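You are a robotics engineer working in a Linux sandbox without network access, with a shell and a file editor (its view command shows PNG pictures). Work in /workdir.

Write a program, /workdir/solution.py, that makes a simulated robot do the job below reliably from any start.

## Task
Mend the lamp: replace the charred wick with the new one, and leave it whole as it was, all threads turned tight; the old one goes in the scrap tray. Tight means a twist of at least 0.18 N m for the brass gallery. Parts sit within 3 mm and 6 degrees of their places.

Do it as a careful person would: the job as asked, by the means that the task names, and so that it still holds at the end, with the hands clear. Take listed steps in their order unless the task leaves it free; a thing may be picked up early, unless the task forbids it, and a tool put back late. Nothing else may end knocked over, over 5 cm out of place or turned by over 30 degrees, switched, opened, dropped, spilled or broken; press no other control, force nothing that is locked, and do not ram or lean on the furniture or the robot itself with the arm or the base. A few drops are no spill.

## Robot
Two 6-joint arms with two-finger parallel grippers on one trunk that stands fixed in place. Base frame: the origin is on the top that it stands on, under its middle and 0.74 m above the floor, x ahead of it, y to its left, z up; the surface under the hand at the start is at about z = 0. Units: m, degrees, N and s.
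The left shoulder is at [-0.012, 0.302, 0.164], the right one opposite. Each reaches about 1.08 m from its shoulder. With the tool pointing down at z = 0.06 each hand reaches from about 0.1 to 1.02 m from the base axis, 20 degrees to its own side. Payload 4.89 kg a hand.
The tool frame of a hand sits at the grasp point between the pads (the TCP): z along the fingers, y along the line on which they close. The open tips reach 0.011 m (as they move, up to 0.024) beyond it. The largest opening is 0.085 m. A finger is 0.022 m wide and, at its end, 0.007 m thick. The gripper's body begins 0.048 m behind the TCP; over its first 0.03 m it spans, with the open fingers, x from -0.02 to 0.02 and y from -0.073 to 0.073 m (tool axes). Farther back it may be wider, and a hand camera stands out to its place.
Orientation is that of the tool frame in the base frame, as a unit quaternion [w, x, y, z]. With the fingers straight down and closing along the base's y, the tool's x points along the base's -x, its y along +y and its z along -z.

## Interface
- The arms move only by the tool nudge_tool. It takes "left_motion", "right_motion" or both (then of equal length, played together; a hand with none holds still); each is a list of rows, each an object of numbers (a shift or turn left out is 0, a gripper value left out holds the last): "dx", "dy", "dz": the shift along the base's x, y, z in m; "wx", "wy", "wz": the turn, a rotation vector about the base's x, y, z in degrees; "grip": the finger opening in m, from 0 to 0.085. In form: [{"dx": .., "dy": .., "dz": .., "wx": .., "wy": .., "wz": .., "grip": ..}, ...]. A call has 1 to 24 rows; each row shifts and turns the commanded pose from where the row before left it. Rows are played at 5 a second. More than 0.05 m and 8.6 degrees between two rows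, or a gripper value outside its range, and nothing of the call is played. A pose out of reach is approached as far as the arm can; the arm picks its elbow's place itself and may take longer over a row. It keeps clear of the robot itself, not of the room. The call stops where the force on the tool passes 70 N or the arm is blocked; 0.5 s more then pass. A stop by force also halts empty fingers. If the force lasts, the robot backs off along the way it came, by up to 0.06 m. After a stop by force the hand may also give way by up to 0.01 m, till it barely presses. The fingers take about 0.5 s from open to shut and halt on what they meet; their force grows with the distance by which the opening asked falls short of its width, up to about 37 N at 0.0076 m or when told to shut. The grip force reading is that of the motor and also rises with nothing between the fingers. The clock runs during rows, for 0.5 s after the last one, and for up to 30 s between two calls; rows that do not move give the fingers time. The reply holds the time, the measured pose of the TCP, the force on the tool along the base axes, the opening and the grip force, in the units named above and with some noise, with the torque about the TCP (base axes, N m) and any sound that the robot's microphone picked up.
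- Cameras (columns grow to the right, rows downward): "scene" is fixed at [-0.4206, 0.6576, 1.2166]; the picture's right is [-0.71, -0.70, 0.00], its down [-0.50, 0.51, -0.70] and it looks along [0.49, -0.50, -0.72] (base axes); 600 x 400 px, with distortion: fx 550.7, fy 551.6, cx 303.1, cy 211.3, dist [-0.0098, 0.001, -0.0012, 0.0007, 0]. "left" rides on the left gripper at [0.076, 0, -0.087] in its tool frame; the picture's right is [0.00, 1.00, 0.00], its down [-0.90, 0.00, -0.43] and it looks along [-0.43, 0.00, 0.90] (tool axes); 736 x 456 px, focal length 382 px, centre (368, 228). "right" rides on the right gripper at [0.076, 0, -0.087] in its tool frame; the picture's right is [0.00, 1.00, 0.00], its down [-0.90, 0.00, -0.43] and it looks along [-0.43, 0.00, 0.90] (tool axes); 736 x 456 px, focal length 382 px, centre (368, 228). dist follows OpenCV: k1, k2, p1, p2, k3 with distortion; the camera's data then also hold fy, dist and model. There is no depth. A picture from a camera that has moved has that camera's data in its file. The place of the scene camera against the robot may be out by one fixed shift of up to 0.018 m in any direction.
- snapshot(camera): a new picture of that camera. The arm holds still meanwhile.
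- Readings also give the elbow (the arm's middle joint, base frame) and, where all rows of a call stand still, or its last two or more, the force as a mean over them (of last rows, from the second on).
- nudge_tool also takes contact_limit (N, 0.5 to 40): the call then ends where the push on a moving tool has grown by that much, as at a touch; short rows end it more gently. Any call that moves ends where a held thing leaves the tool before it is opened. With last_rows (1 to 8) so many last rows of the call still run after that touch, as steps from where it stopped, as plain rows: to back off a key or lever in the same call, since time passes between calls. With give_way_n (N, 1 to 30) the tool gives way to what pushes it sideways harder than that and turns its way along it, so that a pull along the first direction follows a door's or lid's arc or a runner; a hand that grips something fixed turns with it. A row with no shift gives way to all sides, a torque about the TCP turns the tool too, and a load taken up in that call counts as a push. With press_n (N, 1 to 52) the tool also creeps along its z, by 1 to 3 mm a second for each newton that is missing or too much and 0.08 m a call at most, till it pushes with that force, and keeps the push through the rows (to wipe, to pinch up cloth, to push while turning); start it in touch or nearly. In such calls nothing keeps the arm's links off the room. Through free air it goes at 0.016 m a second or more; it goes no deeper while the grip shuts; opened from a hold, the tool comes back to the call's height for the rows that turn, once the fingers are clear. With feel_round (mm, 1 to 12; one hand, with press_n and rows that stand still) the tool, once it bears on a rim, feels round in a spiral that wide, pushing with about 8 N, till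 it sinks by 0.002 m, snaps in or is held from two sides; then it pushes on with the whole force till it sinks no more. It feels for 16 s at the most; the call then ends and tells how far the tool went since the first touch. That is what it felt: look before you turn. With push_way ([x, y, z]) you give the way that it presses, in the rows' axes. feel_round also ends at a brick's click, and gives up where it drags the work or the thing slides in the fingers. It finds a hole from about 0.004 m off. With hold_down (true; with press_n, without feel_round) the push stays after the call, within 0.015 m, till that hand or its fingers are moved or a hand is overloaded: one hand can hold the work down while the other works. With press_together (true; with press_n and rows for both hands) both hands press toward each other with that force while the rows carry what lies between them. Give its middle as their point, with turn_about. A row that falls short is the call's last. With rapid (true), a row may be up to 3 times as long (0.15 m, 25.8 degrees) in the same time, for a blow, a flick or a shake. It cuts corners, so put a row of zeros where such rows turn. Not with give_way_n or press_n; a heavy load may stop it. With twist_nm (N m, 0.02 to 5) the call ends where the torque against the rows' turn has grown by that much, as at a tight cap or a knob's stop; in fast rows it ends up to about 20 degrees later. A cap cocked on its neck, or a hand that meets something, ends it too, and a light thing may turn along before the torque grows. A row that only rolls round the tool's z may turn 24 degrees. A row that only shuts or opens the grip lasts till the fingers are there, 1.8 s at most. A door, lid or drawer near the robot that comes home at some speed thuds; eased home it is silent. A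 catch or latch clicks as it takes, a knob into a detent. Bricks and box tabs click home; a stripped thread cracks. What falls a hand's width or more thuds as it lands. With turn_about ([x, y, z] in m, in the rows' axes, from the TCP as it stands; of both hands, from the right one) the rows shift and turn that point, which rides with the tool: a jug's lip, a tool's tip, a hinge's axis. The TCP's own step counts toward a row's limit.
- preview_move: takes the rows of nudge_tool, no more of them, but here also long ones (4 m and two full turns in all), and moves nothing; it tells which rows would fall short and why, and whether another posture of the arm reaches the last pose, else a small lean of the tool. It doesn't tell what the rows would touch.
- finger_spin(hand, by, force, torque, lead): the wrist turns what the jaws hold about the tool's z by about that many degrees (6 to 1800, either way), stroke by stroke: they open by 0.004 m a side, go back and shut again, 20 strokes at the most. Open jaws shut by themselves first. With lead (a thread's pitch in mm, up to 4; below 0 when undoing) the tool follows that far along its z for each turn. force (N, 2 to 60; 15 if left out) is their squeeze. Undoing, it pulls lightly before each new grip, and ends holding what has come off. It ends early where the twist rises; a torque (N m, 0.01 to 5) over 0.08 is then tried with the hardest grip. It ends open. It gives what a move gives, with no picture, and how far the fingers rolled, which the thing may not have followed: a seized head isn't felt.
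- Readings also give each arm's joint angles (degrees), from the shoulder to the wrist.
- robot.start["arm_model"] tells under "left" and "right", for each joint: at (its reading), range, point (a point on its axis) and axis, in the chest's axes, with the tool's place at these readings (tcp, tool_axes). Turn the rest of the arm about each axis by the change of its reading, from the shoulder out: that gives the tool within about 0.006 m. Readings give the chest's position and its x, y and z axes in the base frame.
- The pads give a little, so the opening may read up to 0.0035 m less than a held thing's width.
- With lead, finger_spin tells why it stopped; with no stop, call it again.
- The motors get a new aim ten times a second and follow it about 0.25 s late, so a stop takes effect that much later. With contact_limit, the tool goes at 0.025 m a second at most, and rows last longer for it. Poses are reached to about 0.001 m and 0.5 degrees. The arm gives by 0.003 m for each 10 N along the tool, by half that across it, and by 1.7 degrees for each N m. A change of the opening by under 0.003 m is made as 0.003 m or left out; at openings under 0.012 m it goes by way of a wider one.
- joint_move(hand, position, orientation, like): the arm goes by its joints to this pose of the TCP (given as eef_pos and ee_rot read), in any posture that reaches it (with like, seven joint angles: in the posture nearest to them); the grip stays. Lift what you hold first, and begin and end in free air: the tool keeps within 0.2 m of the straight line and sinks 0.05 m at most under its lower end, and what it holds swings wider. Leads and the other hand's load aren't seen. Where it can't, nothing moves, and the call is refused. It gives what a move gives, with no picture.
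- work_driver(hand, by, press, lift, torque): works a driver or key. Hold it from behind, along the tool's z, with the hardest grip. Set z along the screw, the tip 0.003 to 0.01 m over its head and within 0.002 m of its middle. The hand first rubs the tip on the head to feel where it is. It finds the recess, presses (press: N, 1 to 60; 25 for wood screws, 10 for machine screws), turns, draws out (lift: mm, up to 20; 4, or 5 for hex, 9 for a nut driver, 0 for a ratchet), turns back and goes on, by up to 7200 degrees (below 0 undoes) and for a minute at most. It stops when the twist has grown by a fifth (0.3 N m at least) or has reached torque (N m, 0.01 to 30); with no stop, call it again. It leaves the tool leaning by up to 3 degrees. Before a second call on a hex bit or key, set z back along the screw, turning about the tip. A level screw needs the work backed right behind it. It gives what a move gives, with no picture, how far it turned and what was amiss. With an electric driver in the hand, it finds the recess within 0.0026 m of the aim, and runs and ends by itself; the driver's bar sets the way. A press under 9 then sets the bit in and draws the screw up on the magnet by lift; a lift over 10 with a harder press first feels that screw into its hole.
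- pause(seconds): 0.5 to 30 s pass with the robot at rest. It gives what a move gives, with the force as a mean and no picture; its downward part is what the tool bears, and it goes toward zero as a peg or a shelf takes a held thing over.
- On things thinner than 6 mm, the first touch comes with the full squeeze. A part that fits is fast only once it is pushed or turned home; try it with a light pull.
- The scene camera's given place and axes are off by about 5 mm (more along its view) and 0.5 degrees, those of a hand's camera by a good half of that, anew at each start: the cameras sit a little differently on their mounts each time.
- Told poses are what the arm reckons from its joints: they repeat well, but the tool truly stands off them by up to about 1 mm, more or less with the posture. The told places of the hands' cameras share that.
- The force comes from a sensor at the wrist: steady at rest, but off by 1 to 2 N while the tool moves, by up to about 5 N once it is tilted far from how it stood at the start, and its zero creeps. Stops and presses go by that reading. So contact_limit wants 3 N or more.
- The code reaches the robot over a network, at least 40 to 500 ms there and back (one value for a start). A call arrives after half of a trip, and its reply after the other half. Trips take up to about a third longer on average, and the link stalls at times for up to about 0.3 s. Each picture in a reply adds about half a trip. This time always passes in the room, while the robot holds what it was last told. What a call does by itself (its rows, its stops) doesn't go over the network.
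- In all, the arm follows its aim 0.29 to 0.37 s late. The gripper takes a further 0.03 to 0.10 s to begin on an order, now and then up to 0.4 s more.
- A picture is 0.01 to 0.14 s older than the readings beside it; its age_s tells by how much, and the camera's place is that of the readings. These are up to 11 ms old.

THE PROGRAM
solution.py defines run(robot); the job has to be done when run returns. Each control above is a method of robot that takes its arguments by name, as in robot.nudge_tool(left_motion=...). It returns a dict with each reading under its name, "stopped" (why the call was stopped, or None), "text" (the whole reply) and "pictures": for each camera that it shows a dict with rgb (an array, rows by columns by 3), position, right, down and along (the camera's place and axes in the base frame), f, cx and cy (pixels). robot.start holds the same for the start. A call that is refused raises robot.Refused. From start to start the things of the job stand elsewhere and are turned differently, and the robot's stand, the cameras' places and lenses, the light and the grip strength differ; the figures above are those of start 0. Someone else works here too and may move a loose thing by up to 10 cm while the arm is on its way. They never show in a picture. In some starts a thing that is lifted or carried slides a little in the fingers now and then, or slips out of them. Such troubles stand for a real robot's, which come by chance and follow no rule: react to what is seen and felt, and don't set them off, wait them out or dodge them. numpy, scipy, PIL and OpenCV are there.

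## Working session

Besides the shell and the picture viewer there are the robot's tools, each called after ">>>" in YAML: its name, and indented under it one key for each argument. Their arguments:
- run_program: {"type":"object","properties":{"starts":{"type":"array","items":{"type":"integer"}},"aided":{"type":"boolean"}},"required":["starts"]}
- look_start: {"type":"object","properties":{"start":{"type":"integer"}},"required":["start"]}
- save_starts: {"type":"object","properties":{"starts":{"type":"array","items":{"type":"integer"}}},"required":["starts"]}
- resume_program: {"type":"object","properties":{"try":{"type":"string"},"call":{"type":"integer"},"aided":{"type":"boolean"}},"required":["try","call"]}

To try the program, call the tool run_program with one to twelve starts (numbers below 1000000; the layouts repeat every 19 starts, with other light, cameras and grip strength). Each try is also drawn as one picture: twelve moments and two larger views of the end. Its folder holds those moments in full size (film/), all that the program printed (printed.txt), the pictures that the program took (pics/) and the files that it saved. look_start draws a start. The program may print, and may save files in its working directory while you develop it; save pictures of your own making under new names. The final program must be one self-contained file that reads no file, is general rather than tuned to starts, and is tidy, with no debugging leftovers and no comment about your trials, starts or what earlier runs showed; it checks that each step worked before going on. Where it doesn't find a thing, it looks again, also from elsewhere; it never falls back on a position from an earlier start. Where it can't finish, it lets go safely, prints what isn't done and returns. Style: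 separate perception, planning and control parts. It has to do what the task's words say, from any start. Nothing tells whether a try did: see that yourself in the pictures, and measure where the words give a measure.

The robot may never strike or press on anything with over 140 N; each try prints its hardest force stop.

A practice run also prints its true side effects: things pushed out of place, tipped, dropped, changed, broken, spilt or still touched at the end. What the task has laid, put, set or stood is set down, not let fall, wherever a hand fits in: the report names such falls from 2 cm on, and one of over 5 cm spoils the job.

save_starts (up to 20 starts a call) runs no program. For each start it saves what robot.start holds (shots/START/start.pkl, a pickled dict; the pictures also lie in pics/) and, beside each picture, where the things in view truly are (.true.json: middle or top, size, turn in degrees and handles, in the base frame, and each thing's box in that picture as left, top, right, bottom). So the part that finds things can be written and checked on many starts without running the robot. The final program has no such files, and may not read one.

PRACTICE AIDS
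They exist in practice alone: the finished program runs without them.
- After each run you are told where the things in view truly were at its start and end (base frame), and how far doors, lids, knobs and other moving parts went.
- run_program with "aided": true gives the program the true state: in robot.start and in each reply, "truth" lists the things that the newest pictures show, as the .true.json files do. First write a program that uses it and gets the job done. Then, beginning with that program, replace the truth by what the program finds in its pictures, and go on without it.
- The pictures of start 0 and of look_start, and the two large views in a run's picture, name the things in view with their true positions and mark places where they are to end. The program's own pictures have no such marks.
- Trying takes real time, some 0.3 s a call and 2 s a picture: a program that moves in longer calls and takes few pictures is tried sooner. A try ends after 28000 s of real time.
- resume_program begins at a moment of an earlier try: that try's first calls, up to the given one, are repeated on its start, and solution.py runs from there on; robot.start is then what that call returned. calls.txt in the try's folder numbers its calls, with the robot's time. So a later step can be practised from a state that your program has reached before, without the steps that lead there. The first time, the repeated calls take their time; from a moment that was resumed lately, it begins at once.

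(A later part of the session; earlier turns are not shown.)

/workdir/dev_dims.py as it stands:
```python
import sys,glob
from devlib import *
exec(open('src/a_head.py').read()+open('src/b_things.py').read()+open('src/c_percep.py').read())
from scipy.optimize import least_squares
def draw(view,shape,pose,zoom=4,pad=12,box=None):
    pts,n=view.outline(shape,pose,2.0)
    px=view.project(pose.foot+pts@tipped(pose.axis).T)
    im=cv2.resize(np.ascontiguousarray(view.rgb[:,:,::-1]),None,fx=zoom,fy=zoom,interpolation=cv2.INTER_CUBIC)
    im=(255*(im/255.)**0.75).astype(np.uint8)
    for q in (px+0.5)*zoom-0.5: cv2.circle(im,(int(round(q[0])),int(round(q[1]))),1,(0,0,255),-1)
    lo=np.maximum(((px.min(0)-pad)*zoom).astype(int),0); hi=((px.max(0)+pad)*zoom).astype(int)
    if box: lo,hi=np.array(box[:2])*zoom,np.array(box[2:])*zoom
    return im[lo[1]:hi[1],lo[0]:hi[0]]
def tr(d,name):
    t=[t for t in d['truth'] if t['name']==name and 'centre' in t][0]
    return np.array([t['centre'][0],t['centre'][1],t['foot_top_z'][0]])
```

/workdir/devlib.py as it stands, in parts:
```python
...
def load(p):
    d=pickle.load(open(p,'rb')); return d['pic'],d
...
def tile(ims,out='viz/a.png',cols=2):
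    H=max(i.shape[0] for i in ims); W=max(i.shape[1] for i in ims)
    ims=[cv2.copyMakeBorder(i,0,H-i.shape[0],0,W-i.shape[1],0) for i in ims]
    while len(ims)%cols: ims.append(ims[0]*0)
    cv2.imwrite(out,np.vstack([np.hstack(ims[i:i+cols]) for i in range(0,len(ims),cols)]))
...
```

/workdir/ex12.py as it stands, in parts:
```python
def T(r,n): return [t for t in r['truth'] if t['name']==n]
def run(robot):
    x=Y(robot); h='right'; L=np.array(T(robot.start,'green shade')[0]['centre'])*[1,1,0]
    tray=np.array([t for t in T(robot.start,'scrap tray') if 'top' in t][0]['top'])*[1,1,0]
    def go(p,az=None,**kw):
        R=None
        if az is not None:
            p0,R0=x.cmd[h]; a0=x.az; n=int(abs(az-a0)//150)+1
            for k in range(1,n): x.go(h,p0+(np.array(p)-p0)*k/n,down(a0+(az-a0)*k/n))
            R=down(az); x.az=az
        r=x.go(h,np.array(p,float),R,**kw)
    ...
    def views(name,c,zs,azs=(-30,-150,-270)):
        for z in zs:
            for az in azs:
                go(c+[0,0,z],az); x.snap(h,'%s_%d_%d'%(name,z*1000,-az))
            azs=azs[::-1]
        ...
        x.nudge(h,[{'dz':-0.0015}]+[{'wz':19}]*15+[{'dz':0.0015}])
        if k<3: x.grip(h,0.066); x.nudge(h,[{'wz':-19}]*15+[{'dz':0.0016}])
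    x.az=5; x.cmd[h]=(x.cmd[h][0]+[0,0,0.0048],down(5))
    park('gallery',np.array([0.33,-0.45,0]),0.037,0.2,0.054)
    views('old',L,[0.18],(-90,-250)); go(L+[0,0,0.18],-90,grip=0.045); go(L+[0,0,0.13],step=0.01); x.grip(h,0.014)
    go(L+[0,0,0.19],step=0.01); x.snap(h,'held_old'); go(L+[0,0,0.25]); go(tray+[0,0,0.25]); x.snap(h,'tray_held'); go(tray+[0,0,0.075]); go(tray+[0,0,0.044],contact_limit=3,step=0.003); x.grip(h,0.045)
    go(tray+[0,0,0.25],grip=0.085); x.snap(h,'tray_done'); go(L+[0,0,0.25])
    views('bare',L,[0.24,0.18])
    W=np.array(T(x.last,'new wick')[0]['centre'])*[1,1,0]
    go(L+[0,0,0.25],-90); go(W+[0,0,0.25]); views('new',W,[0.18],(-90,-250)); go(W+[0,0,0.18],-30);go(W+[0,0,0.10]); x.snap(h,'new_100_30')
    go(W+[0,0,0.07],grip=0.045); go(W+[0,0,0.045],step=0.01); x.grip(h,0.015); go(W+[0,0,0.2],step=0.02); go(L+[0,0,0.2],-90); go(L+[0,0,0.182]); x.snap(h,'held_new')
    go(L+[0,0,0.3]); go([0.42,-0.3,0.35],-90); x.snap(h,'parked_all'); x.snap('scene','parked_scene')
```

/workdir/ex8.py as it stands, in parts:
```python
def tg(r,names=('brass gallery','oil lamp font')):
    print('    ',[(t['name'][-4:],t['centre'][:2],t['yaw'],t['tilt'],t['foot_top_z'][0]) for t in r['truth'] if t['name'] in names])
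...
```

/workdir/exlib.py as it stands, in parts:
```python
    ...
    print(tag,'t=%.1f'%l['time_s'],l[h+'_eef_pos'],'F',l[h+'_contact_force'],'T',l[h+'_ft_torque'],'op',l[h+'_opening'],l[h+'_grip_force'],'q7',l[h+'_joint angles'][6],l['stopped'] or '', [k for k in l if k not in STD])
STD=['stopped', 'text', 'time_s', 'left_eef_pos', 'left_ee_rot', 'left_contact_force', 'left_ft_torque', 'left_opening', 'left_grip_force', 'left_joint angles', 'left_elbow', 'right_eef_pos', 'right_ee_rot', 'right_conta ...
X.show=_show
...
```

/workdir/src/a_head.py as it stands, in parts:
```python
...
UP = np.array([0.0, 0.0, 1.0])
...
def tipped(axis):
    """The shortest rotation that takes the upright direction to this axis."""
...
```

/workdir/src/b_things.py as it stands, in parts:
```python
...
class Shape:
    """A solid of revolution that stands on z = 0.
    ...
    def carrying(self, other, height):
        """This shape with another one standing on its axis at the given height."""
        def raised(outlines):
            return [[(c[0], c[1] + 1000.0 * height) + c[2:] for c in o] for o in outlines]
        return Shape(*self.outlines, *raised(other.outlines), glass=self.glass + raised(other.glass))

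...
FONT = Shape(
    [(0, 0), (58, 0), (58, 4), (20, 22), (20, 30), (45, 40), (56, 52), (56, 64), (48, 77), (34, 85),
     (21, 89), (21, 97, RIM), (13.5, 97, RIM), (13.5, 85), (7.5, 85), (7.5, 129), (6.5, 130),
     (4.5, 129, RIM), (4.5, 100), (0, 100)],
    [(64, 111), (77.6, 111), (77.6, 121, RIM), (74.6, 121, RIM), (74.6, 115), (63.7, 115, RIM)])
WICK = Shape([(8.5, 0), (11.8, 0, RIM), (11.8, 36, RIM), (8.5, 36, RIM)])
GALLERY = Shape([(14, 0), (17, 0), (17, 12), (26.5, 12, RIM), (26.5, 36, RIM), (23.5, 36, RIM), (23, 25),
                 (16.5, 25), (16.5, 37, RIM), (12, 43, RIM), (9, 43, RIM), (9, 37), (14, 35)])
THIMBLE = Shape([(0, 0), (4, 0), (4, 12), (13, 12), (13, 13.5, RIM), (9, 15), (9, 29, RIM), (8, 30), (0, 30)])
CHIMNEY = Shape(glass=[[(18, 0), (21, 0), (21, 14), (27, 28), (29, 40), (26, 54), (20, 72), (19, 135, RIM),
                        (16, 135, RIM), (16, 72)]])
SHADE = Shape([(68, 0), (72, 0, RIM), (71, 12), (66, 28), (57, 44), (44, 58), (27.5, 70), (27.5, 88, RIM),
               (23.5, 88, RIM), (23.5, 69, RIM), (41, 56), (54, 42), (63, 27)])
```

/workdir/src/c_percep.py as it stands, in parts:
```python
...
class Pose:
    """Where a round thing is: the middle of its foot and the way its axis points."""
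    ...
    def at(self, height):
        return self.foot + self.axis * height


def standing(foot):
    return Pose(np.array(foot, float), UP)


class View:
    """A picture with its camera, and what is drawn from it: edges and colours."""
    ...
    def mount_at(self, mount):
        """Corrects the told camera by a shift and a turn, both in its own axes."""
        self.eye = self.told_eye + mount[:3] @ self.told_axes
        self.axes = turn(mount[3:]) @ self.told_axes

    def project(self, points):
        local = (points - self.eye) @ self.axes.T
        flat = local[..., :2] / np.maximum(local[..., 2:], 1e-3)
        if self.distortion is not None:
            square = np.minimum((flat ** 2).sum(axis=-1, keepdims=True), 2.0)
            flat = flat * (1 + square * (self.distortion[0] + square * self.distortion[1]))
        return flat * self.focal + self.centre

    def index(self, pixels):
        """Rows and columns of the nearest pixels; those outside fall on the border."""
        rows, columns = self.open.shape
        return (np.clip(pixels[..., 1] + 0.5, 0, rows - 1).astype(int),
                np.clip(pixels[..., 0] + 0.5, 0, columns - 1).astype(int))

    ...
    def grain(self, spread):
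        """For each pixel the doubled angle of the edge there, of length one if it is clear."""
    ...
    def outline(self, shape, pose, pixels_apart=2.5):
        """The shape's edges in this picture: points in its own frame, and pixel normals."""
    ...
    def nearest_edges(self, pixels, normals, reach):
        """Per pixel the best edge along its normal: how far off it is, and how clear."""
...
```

```bash
cd /workdir; cat >> src/c_percep.py <<'EOF'


def adjust(shape, views, pose, slack, mount_slack=None, reaches=(3.0, 2.0, 1.5, 1.5)):
    """Fits the shape's pose to the edges in the pictures, and the camera's mount if asked.

    slack holds how far each of the five values of Pose.moved may be off. Returns
    the pose, the mount, and the share of the shape's edges that the pictures bear out.
    """
    slack = np.r_[slack, [] if mount_slack is None else mount_slack]
    free = np.flatnonzero(slack)
    change = np.zeros(len(slack))

    def pixels(values, outlines):
        moved = pose.moved(values)
        for view in views if mount_slack is not None else ():
            view.mount_at(values[5:])
        frame = tipped(moved.axis)
        return [view.project(moved.foot + points @ frame.T) for view, (points, _) in zip(views, outlines)]

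    for reach in reaches:
        outlines = [view.outline(shape, pose.moved(change)) for view in views]
        normals = np.vstack([n for _, n in outlines])
        here = pixels(change, outlines)
        off, clear = np.hstack([view.nearest_edges(p, n, reach) for view, p, (_, n) in zip(views, here, outlines)])
        slopes = np.column_stack([
            ((np.vstack(pixels(change + 0.01 * slack[k] * np.eye(len(slack))[k], outlines))
              - np.vstack(here)) * normals).sum(axis=1) * 100 for k in free])
        step = np.zeros(len(free))
        for _ in range(6):
            weight = 0.3 * clear ** 2 / (1 + ((off - slopes @ step) / (0.35 * reach)) ** 2) ** 2
            step = np.linalg.solve(slopes.T @ (slopes * weight[:, None]) + np.eye(len(free)),
                                   slopes.T @ (weight * off) - change[free] / slack[free])
        change[free] += step * slack[free]
    shown = np.hstack([view.open[view.index(p)] for view, p in zip(views, pixels(change, outlines))])
    borne_out = (clear > 0.6) & (np.abs(off - slopes @ step) < 1.0)
    return pose.moved(change), change[5:], borne_out.sum() / max(shown.sum(), 0.6 * len(shown), 1)


def edge_scores(view, shape, pose, shifts, spread):
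    """How well the shape's edges lie on the picture's, for each shift of the pose."""
    points, normals = view.outline(shape, pose.moved(np.r_[shifts.mean(axis=0), 0, 0]))
    keep = slice(None, None, 1 + len(points) // 160)
    world = (pose.foot + points[keep] @ tipped(pose.axis).T).astype(np.float32)
    nx, ny = normals[keep].T
    found = view.grain(spread)[view.index(view.project(world + shifts[:, None].astype(np.float32)))]
    return (found[..., 0] * (nx * nx - ny * ny) + found[..., 1] * (2 * nx * ny)).sum(axis=1) / max(len(world), 1)


def search(view, shape, pose, radius):
    """The level shifts of the pose, up to radius, that fit the picture best; the best first."""
    step = 2.0 * np.linalg.norm(view.eye - pose.at(shape.height)) / view.focal[0]
    ticks = step * np.arange(-int(radius / step), int(radius / step) + 1)
    scores = np.zeros((len(ticks), len(ticks)), np.float32)
    blocks = np.array_split(np.arange(len(ticks)), 1 + len(ticks) // 40)
    for rows in blocks:
        for columns in blocks:
            x, y = np.meshgrid(ticks[rows], ticks[columns], indexing="ij")
            shifts = np.c_[x.ravel(), y.ravel(), np.zeros(x.size)]
            scores[np.ix_(rows, columns)] = edge_scores(view, shape, pose, shifts, 1.0).reshape(x.shape)
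    peaks = np.argwhere(scores == cv2.dilate(scores, np.ones((5, 5), np.uint8)))
    peaks = peaks[np.argsort(-scores[tuple(peaks.T)])]
    return [pose.moved(np.array([ticks[i], ticks[j], 0, 0, 0])) for i, j in peaks[:6]]
EOF
cat >> dev_dims.py <<'EOF'
def stacks():
    s={'bare':FONT}
    s['old']=FONT.carrying(WICK,0.085); s['gal']=s['old'].carrying(GALLERY,0.085); s['thim']=s['gal'].carrying(THIMBLE,0.118)
    s['chim']=s['thim'].carrying(CHIMNEY,0.110); s['whole']=s['chim'].carrying(SHADE,0.115)
    return s
MS=np.array([.003]*3+[.4]*3)
def calib(run,stage,S,hs):
    names=sorted(glob.glob(f'{run}/{stage}_*.pkl'))
    data=[load(n) for n in names]; views=[View(p) for p,d in data]
    L=standing(tr(data[0][1],'oil lamp font'))
    # first the mount from a common image shift: use search on one view
    pose,mount,q=adjust(S[stage],views,L,[.003,.003,.001,0,0],MS,reaches=(10,7,5,3,2,1.5,1.5))
    return views,pose,mount,q
EOF
python -c "
from dev_dims import *
import time
S=stacks(); ims=[]
for run in ['1','16','20','35']:
  for st in ['whole','thim','gal','bare']:
    t=time.time(); views,pose,mount,q=calib('runs/014_start'+run,st,S,0)
    print(run,st,(pose.foot*1000).round(2),(mount[:3]*1000).round(2),mount[3:].round(2),'q %.2f t %.1f'%(q,time.time()-t))
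    if run=='1': ims.append(draw(views[0],S[st],pose,zoom=2))
tile(ims,'viz/a.png',2)
"
```

```text
1 whole [150.57   0.33  -0.19] [ 0.33 -1.66 -2.54] [-0.27 -0.07 -0.04] q 0.69 t 1.5
1 thim [ 1.505e+02  4.500e-01 -3.000e-02] [ 0.57 -4.24 -2.41] [ 0.38 -0.03  0.01] q 0.57 t 1.0
1 gal [150.5    0.2   -0.18] [ 1.67 -4.73 -3.92] [0.85 0.44 0.26] q 0.51 t 0.4
1 bare [149.42  -0.18  -0.21] [ 1.16 -1.42 -2.74] [-0.44  0.09  0.08] q 0.63 t 0.6
16 whole [149.75  50.54  -0.16] [ 0.84  1.98 -0.89] [-0.54  0.03  0.03] q 0.63 t 1.3
16 thim [149.82  50.41  -0.16] [ 0.79  1.55 -0.68] [-0.58  0.01  0.01] q 0.57 t 0.9
16 gal [149.72  50.66  -0.17] [ 1.11 -1.67 -2.54] [0.75 0.16 0.11] q 0.49 t 0.4
16 bare [148.78  50.12  -0.17] [ 1.03  1.18 -0.93] [-0.49  0.08  0.08] q 0.56 t 0.6
20 whole [150.04  -0.28   0.3 ] [-0.26  1.69  3.35] [-0.5   0.09  0.03] q 0.68 t 1.3
20 thim [150.09  -0.33   0.36] [-0.15 -0.14  3.39] [-0.09  0.13  0.06] q 0.59 t 0.9
20 gal [150.07  -0.45   0.24] [-0.57 -2.35  1.27] [ 1.   -0.04 -0.04] q 0.51 t 0.4
20 bare [149.16  -0.87   0.31] [-0.85 -0.14  3.17] [-0.19 -0.05 -0.05] q 0.60 t 0.6
35 whole [150.78  49.65   0.49] [-0.31  1.39  5.29] [-0.3  -0.06 -0.04] q 0.58 t 1.3
35 thim [150.69  49.49   0.56] [-0.13 -0.5   5.36] [ 0.21 -0.03 -0.02] q 0.52 t 0.9
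35 gal [150.79  49.64   0.46] [-0.17 -2.13  3.5 ] [ 1.02 -0.04 -0.02] q 0.46 t 0.4
35 bare [149.51  49.74   0.47] [-0.39  1.15  5.26] [-0.42 -0.08 -0.06] q 0.54 t 0.5
```

View /workdir/viz/a.png

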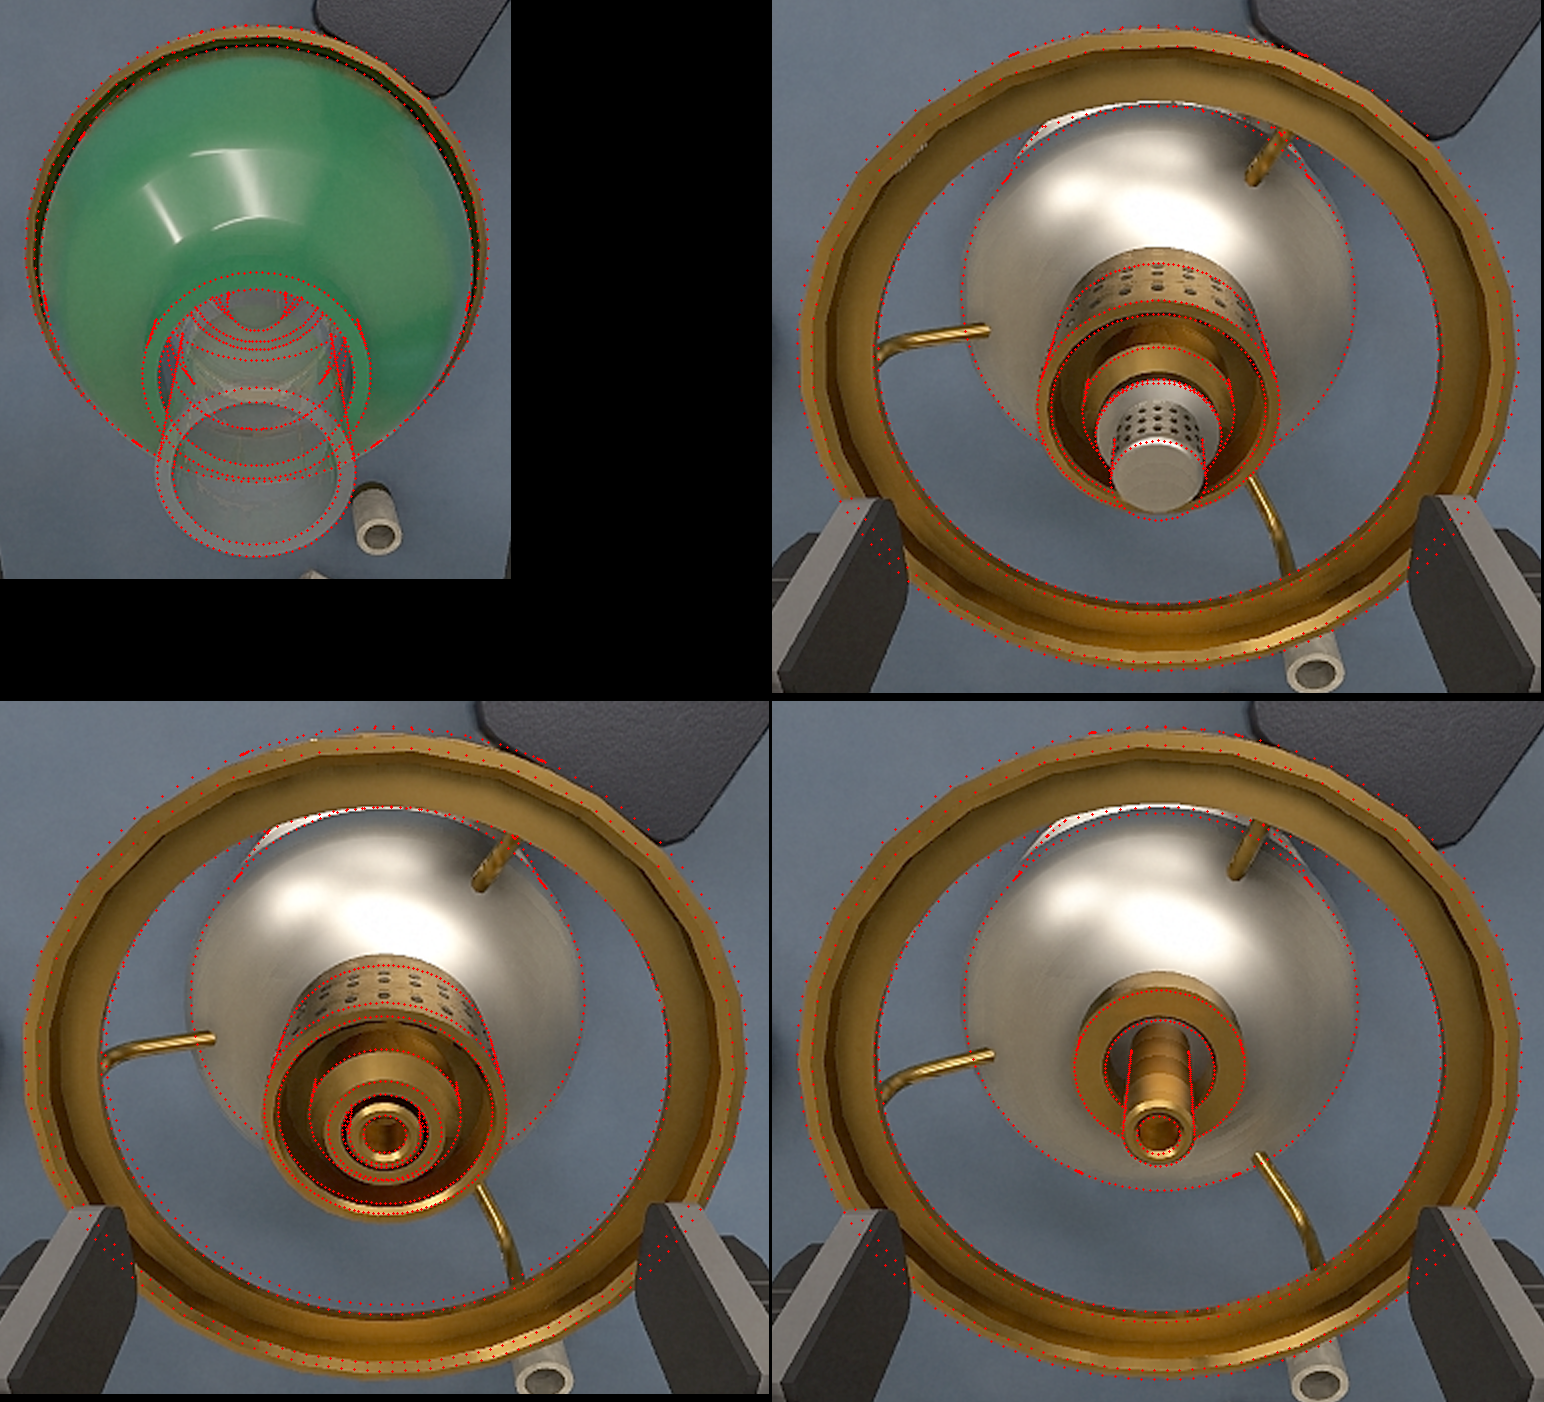

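```bash
cd /workdir; cat > dev_ba.py <<'EOF'
from dev_dims import *
import copy,pickle,os
R_='rim'
P={
'font':[[(0,0),(58,0),(58,4),(20,22),(20,30),(45,40),(56,52),(56,64),(48,77),(34,85),(21,89,R_),(21,97,R_),(13.5,97,R_),(13.5,85),(7.5,85),(7.5,129),(6.5,130),(4.5,129,R_),(4.5,100),(0,100)],
   [(63.7,111,R_),(77,111),(77,120,R_),(74.4,120,R_),(73,118),(73,115),(63.7,115,R_)]],
'wick':[[(8.5,0),(11.8,0,R_),(11.8,36,R_),(8.5,36,R_)]],
'gallery':[[(14,0),(26.5,0),(26.5,6,R_),(26.5,36,R_),(23.8,36,R_),(23,34),(23,25),(16.5,25),(16.5,37,R_),(12,43,R_),(9,43,R_),(9,37),(14,35)]],
'thimble':[[(0,0),(4,0),(4,12),(13,12),(13,13.5,R_),(9,15),(9,29,R_),(8,30),(0,30)]],
'chimney':[[(18,0),(21,0),(21,14),(27,28),(29,40),(26,54),(20,72),(19,135,R_),(16,135,R_),(16,72)]],
'shade':[[(68,0),(71.5,0,R_),(70,12),(65,28),(56,44),(44,58),(27.5,70),(27.5,88,R_),(23.5,88,R_),(23.5,69,R_),(41,56),(54,42),(63,27)]]}
P['gallery']=[[(14,0),(26.5,0,R_),(26.5,36,R_),(23.8,36,R_),(23,34),(23,25),(16.5,25),(16.5,37,R_),(12,43,R_),(9,43,R_),(9,37),(14,35)]]
SEAT=dict(font=0,wick=.085,gallery=.085,thimble=.118,chimney=.110,shade=.115)
ST={'bare':['font'],'old':['font','wick'],'gal':['font','gallery'],'thim':['font','gallery','thimble'],'chim':['font','gallery','thimble','chimney'],'whole':['font','gallery','thimble','chimney','shade'],
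 'new':['wick'],'parkshade':['shade'],'parkchimney':['chimney'],'parkthimble':['thimble'],'parkgallery':['gallery']}
TN={'new':'new wick','parkshade':'green shade','parkchimney':'glass chimney','parkthimble':'flame spreader','parkgallery':'brass gallery'}
def build(P,names):
    solid=[];glass=[];ks=[];kg=[];base=SEAT[names[0]]
    for n in names:
        for oi,o in enumerate(P[n]):
            (glass if n=='chimney' else solid).append([(c[0],c[1]+1000*(SEAT[n]-base))+tuple(c[2:]) for c in o])
            (kg if n=='chimney' else ks).append([(n,oi,ci) for ci in range(len(o))])
    keys=[k for o in ks+kg for k in o]; nxt=[o[(i+1)%len(o)] for o in ks+kg for i in range(len(o))]
    return Shape(*solid,glass=glass),keys,nxt
def handmask(d,op=None):
    r=d['read']; q=r['right_ee_rot']; R=Rotation.from_quat([q[1],q[2],q[3],q[0]]).as_matrix(); w=r['right_opening']/2; out=[]
    for s in (-1,1):
        out.append(np.array(r['right_eef_pos'])+np.array([[x,s*y,z] for x in(-.014,.014) for y,z in((w-.003,.016),(w+.012,.016),(w-.003,-.04),(w+.04,-.02),(w+.04,-.04))])@R.T)
    return out
runs=['1','16','20','35']
G=[]
for run in runs:
    for st in ST:
        data=[load(n) for n in sorted(glob.glob(f'runs/014_start{run}/{st}_*.pkl'))]
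        names=[t['name'] for t in data[0][1]['truth']]
        nm=TN.get(st,'oil lamp font')
        if st=='parkthimble': nm=[n for n in names if 'thimble' in n or 'spread' in n][0]
        G.append(dict(run=run,st=st,views=[View(p,hand=handmask(d)) for p,d in data],foot=tr(data[0][1],nm),true=tr(data[0][1],nm)))
mounts={'1':[.5,-1.6,-2.5,-.3,0,0],'16':[.8,1.8,-.9,-.54,0,0],'20':[-.3,1.5,3.3,-.5,0,0],'35':[-.3,1.3,5.3,-.3,0,0]}
mounts={k:np.array(v)*([.001]*3+[1]*3) for k,v in mounts.items()}
P0=copy.deepcopy(P)
def iterate(reach):
    global P
    keys=[(n,oi,ci) for n in P for oi,o in enumerate(P[n]) for ci in range(len(o))]; ki={k:i for i,k in enumerate(keys)}
    N=2*len(keys)+6*len(runs)+3*len(G); rows=[];offs=[];cl=[];own=[]
    for gi,g in enumerate(G):
        sh,ks,nx=build(P,ST[g['st']]); m=mounts[g['run']]
        for v in g['views']:
            v.mount_at(m); pts,n=v.outline(sh,standing(g['foot'])); W=pts+g['foot']; px=v.project(W)
            off,c=v.nearest_edges(px,n,reach)
            J=np.zeros((len(pts),N),np.float32)
            der=lambda D:((v.project(W+D*1e-5)-px)*n).sum(1)*100
            rz=np.c_[np.hypot(pts[:,0],pts[:,1]),pts[:,2]]
            t=np.clip(((rz[:,None]-sh.corners)*sh.sides).sum(2)/(sh.sides**2).sum(1),0,1)
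            dist=np.linalg.norm(rz[:,None]-sh.corners-t[...,None]*sh.sides,axis=2); b=dist.argmin(1); t=t[np.arange(len(b)),b]
            dr=der(np.c_[pts[:,:2]/rz[:,:1],np.zeros(len(pts))]); dz=der(UP)
            a=np.array([ki[ks[i]] for i in b]); a2=np.array([ki[nx[i]] for i in b]); e=np.arange(len(b))
            J[e,2*a]+=dr*(1-t);J[e,2*a+1]+=dz*(1-t);J[e,2*a2]+=dr*t;J[e,2*a2+1]+=dz*t
            o=2*len(keys)+6*len(runs)+3*gi
            for k in range(3): J[:,o+k]=der(np.eye(3)[k])
            o=2*len(keys)+6*runs.index(g['run'])
            for k in range(6):
                v.mount_at(m+np.eye(6)[k]*(1e-5 if k<3 else 1e-2)); J[:,o+k]=((v.project(W)-px)*n).sum(1)*100
            v.mount_at(m)
            rows.append(J);offs.append(off);cl.append(c);own.append(np.where(t<.5,a,a2))
    J=np.vstack(rows);off=np.hstack(offs);c=np.hstack(cl);own=np.hstack(own)
    cur=np.r_[np.array([P[n][oi][ci][:2] for n,oi,ci in keys]).ravel()-np.array([P0[n][oi][ci][:2] for n,oi,ci in keys]).ravel(),
        np.hstack([mounts[r]*([1000]*3+[1]*3) for r in runs]),np.hstack([(g['foot']-g['true'])*1000 for g in G])]
    sg=np.ones((len(keys),2))*0.5
    for k in [('shade',0,7),('shade',0,8),('chimney',0,7),('chimney',0,8),('wick',0,2),('wick',0,3),('wick',0,1),('shade',0,1),('font',0,1)]: sg[ki[k],1]=0.03
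    sig=np.r_[sg.ravel(),np.tile([3,3,3,.4,.4,.4],len(runs)),np.tile([2,2,.3],len(G))]
    st=np.zeros(N)
    for _ in range(5):
        w=0.1*c**2/(1+((off-J@st)/(.35*reach))**2)**2
        st=np.linalg.solve(J.T@(J*w[:,None].astype(np.float32))+np.diag(sig**-2),J.T@(w*off)-cur/sig**2)
    res=off-J@st
    for i,(n,oi,ci) in enumerate(keys):
        c0=P[n][oi][ci]; P[n][oi][ci]=(max(0,c0[0]+st[2*i]),c0[1]+st[2*i+1])+tuple(c0[2:])
    o=2*len(keys)
    for i,r in enumerate(runs): mounts[r]=mounts[r]+st[o+6*i:o+6*i+6]*([.001]*3+[1]*3)
    o+=6*len(runs)
    for i,g in enumerate(G): g['foot']=g['foot']+st[o+3*i:o+3*i+3]/1000
    return keys,own,res,c
if __name__=='__main__':
    for reach in (4,3,2,2,1.5,1.5): keys,own,res,c=iterate(reach)
    for i,(n,oi,ci) in enumerate(keys):
        m=own==i
        if m.sum()>20: print(n,oi,ci,P0[n][oi][ci],np.round(P[n][oi][ci][:2],1),'n',m.sum(),'good %.2f'%((c[m]>.6)&(abs(res[m])<1)).mean(),'mad %.2f'%np.median(abs(res[m])))
    for r in runs: print(r,(mounts[r]*([1000]*3+[1]*3)).round(2))
    for g in G: print(g['run'],g['st'],((g['foot']-g['true'])*1000).round(1),end=' | ')
    pickle.dump((P,mounts,[g['foot'] for g in G]),open('viz/ba.pkl','wb'))
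    ims=[]
    for g in G:
        if g['run']=='1' and g['st'] in('new','parkshade','parkchimney','parkthimble','parkgallery'):
            im=draw(g['views'][0],build(P,ST[g['st']])[0],standing(g['foot']),zoom={'new':8,'parkshade':2,'parkchimney':3,'parkthimble':7,'parkgallery':4}[g['st']],pad=8); ims.append(im)
        if g['run']=='1' and g['st']=='gal': ims.append(draw(g['views'][0],build(P,ST[g['st']])[0],standing(g['foot']),zoom=3,box=(280,140,450,320)))
    tile(ims,'viz/a.png',3)
    g=[g for g in G if g['run']=='1' and g['st']=='bare'][0]; cv2.imwrite('viz/b.png',draw(g['views'][0],build(P,['font'])[0],standing(g['foot']),zoom=4))
EOF
time python dev_ba.py
```

```text
font 0 2 (58, 4) [59.1  4. ] n 2263 good 0.70 mad 0.59
font 0 6 (56, 52) [57.6 52.1] n 3302 good 0.72 mad 0.40
font 0 7 (56, 64) [57.4 64. ] n 8636 good 0.68 mad 0.44
font 0 8 (48, 77) [49.  77.6] n 622 good 0.96 mad 0.27
font 0 10 (21, 89, 'rim') [22.  88.6] n 1452 good 0.65 mad 0.68
font 0 11 (21, 97, 'rim') [21.7 96.6] n 2687 good 0.94 mad 0.27
font 0 12 (13.5, 97, 'rim') [14.2 96.9] n 1404 good 0.87 mad 0.35
font 0 14 (7.5, 85) [ 7.7 85. ] n 672 good 0.77 mad 0.40
font 0 15 (7.5, 129) [  7.9 128.6] n 1775 good 0.74 mad 0.49
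font 0 17 (4.5, 129, 'rim') [  4.5 128.4] n 1056 good 0.80 mad 0.43
font 1 0 (63.7, 111, 'rim') [ 64.7 111.6] n 7750 good 0.86 mad 0.31
font 1 1 (77, 111) [ 77.5 111. ] n 1034 good 0.93 mad 0.36
font 1 2 (77, 120, 'rim') [ 77.4 121.9] n 14378 good 0.79 mad 0.44
font 1 3 (74.4, 120, 'rim') [ 74.7 122.4] n 13396 good 0.81 mad 0.38
font 1 4 (73, 118) [ 72.7 118. ] n 3328 good 0.78 mad 0.51
font 1 5 (73, 115) [ 73. 115.] n 736 good 0.78 mad 0.53
font 1 6 (63.7, 115, 'rim') [ 64.4 114.5] n 10977 good 0.77 mad 0.34
wick 0 0 (8.5, 0) [ 8.5 -0. ] n 98 good 0.54 mad 0.54
wick 0 1 (11.8, 0, 'rim') [11.9  0. ] n 788 good 0.83 mad 0.31
wick 0 2 (11.8, 36, 'rim') [12. 36.] n 1494 good 0.91 mad 0.26
wick 0 3 (8.5, 36, 'rim') [ 8.4 36. ] n 591 good 0.88 mad 0.31
gallery 0 0 (14, 0) [14.  0.] n 93 good 0.14 mad 0.96
gallery 0 1 (26.5, 0, 'rim') [26.9  0.2] n 1732 good 0.79 mad 0.30
gallery 0 2 (26.5, 36, 'rim') [26.7 37.6] n 8067 good 0.82 mad 0.34
gallery 0 3 (23.8, 36, 'rim') [23.4 35.6] n 5817 good 0.67 mad 0.46
gallery 0 4 (23, 34) [23.  33.8] n 1514 good 0.76 mad 0.60
gallery 0 6 (16.5, 25) [16.9 25. ] n 476 good 0.79 mad 0.47
gallery 0 7 (16.5, 37, 'rim') [16.9 37.2] n 4288 good 0.72 mad 0.36
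gallery 0 8 (12, 43, 'rim') [12.9 42.7] n 2299 good 0.81 mad 0.29
gallery 0 9 (9, 43, 'rim') [ 9.2 42.7] n 875 good 1.00 mad 0.22
gallery 0 10 (9, 37) [ 9.3 37.1] n 284 good 0.52 mad 0.64
thimble 0 3 (13, 12) [12.6 12.1] n 315 good 0.99 mad 0.26
thimble 0 4 (13, 13.5, 'rim') [13.  13.5] n 2175 good 0.77 mad 0.31
thimble 0 5 (9, 15) [ 9.2 15. ] n 338 good 0.46 mad 0.75
thimble 0 6 (9, 29, 'rim') [ 8.7 28.7] n 2158 good 0.57 mad 0.69
thimble 0 7 (8, 30) [ 7.8 29.9] n 213 good 0.76 mad 0.46
chimney 0 0 (18, 0) [18.8  0.1] n 566 good 0.48 mad 0.51
chimney 0 1 (21, 0) [20.9  0. ] n 590 good 0.55 mad 0.63
chimney 0 2 (21, 14) [21.7 13.9] n 624 good 0.59 mad 0.69
chimney 0 3 (27, 28) [26.8 28.1] n 490 good 0.72 mad 0.43
chimney 0 4 (29, 40) [28.4 40. ] n 954 good 0.75 mad 0.40
chimney 0 5 (26, 54) [26. 54.] n 1444 good 0.31 mad 0.69
chimney 0 6 (20, 72) [19.5 72. ] n 2825 good 0.35 mad 0.75
chimney 0 7 (19, 135, 'rim') [ 19.3 135. ] n 4211 good 0.78 mad 0.33
chimney 0 8 (16, 135, 'rim') [ 16.1 135. ] n 2313 good 0.85 mad 0.28
chimney 0 9 (16, 72) [16. 72.] n 84 good 0.29 mad 0.92
shade 0 1 (71.5, 0, 'rim') [71.9  0. ] n 744 good 0.73 mad 0.35
shade 0 2 (70, 12) [71.3 12.4] n 2084 good 0.76 mad 0.54
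shade 0 3 (65, 28) [66.2 28.3] n 1959 good 0.74 mad 0.58
shade 0 4 (56, 44) [56.8 44.5] n 821 good 0.72 mad 0.38
shade 0 6 (27.5, 70) [26.9 70. ] n 410 good 0.75 mad 0.52
shade 0 7 (27.5, 88, 'rim') [27.9 88. ] n 3537 good 0.83 mad 0.30
shade 0 8 (23.5, 88, 'rim') [23.6 88. ] n 2727 good 0.87 mad 0.31
shade 0 9 (23.5, 69, 'rim') [24.7 69.4] n 1464 good 0.23 mad 0.99
1 [ 0.47 -2.61 -4.22  0.02 -0.06 -0.04]
16 [ 1.03  1.57 -2.48 -0.4   0.07  0.04]
20 [-0.24  0.56  2.03 -0.22  0.1   0.04]
35 [-0.1   0.37  4.37 -0.06 -0.02 -0.01]
1 bare [ 0.4  0.7 -0. ] | 1 old [0.4 0.8 0.1] | 1 gal [ 0.7  0.4 -0. ] | 1 thim [0.5 0.5 0.1] | 1 chim [0.6 0.4 0.1] | 1 whole [0.6 0.3 0. ] | 1 new [ 0.4  0.6 -0. ] | 1 parkshade [ 0.6 -0.4 -0.1] | 1 parkchimney [ 0.9  0.2 -0.2] | 1 parkthimble [ 1.2 -0.6  0. ] | 1 parkgallery [0.2 0.1 0. ] | 16 bare [-0.2  0.9  0. ] | 16 old [-0.3  1.   0.2] | 16 gal [-0.4  0.6  0.2] | 16 thim [-0.3  0.3  0.1] | 16 chim [-0.3  0.6  0.1] | 16 whole [-0.3  0.5  0. ] | 16 new [-0.5  0.6 -0. ] | 16 parkshade [ 0.5  0.7 -0. ] | 16 parkchimney [ 0.1  1.  -0.2] | 16 parkthimble [-0.2  0.9  0. ] | 16 parkgallery [-0.5  0.3 -0.3] | 20 bare [0.2 0.  0.1] | 20 old [0.2 0.2 0.1] | 20 gal [ 0.1 -0.4  0. ] | 20 thim [ 0.  -0.4  0. ] | 20 chim [ 0.1 -0.3  0.2] | 20 whole [ 0.1 -0.3 -0. ] | 20 new [-0.2  0.1 -0. ] | 20 parkshade [ 0.3 -0.9  0. ] | 20 parkchimney [-0.3 -0.8 -0.2] | 20 parkthimble [-0.1 -0.6 -0. ] | 20 parkgallery [ 0.4 -0.6 -0.1] | 35 bare [ 0.5 -0.4  0. ] | 35 old [ 0.5 -0.4  0.2] | 35 gal [ 0.7 -0.5  0.1] | 35 thim [ 0.7 -0.5 -0. ] | 35 chim [ 0.7 -0.4  0. ] | 35 whole [ 0.8 -0.5  0. ] | 35 new [ 0.4 -0.5  0. ] | 35 parkshade [ 0.6 -0.2 -0.1] | 35 parkchimney [ 0.3 -0.2 -0.1] | 35 parkthimble [ 0.4 -0.3 -0. ] | 35 parkgallery [ 0.3 -0.5 -0.2] | 
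real	0m30.312s
user	0m32.838s
sys	0m5.537s
```

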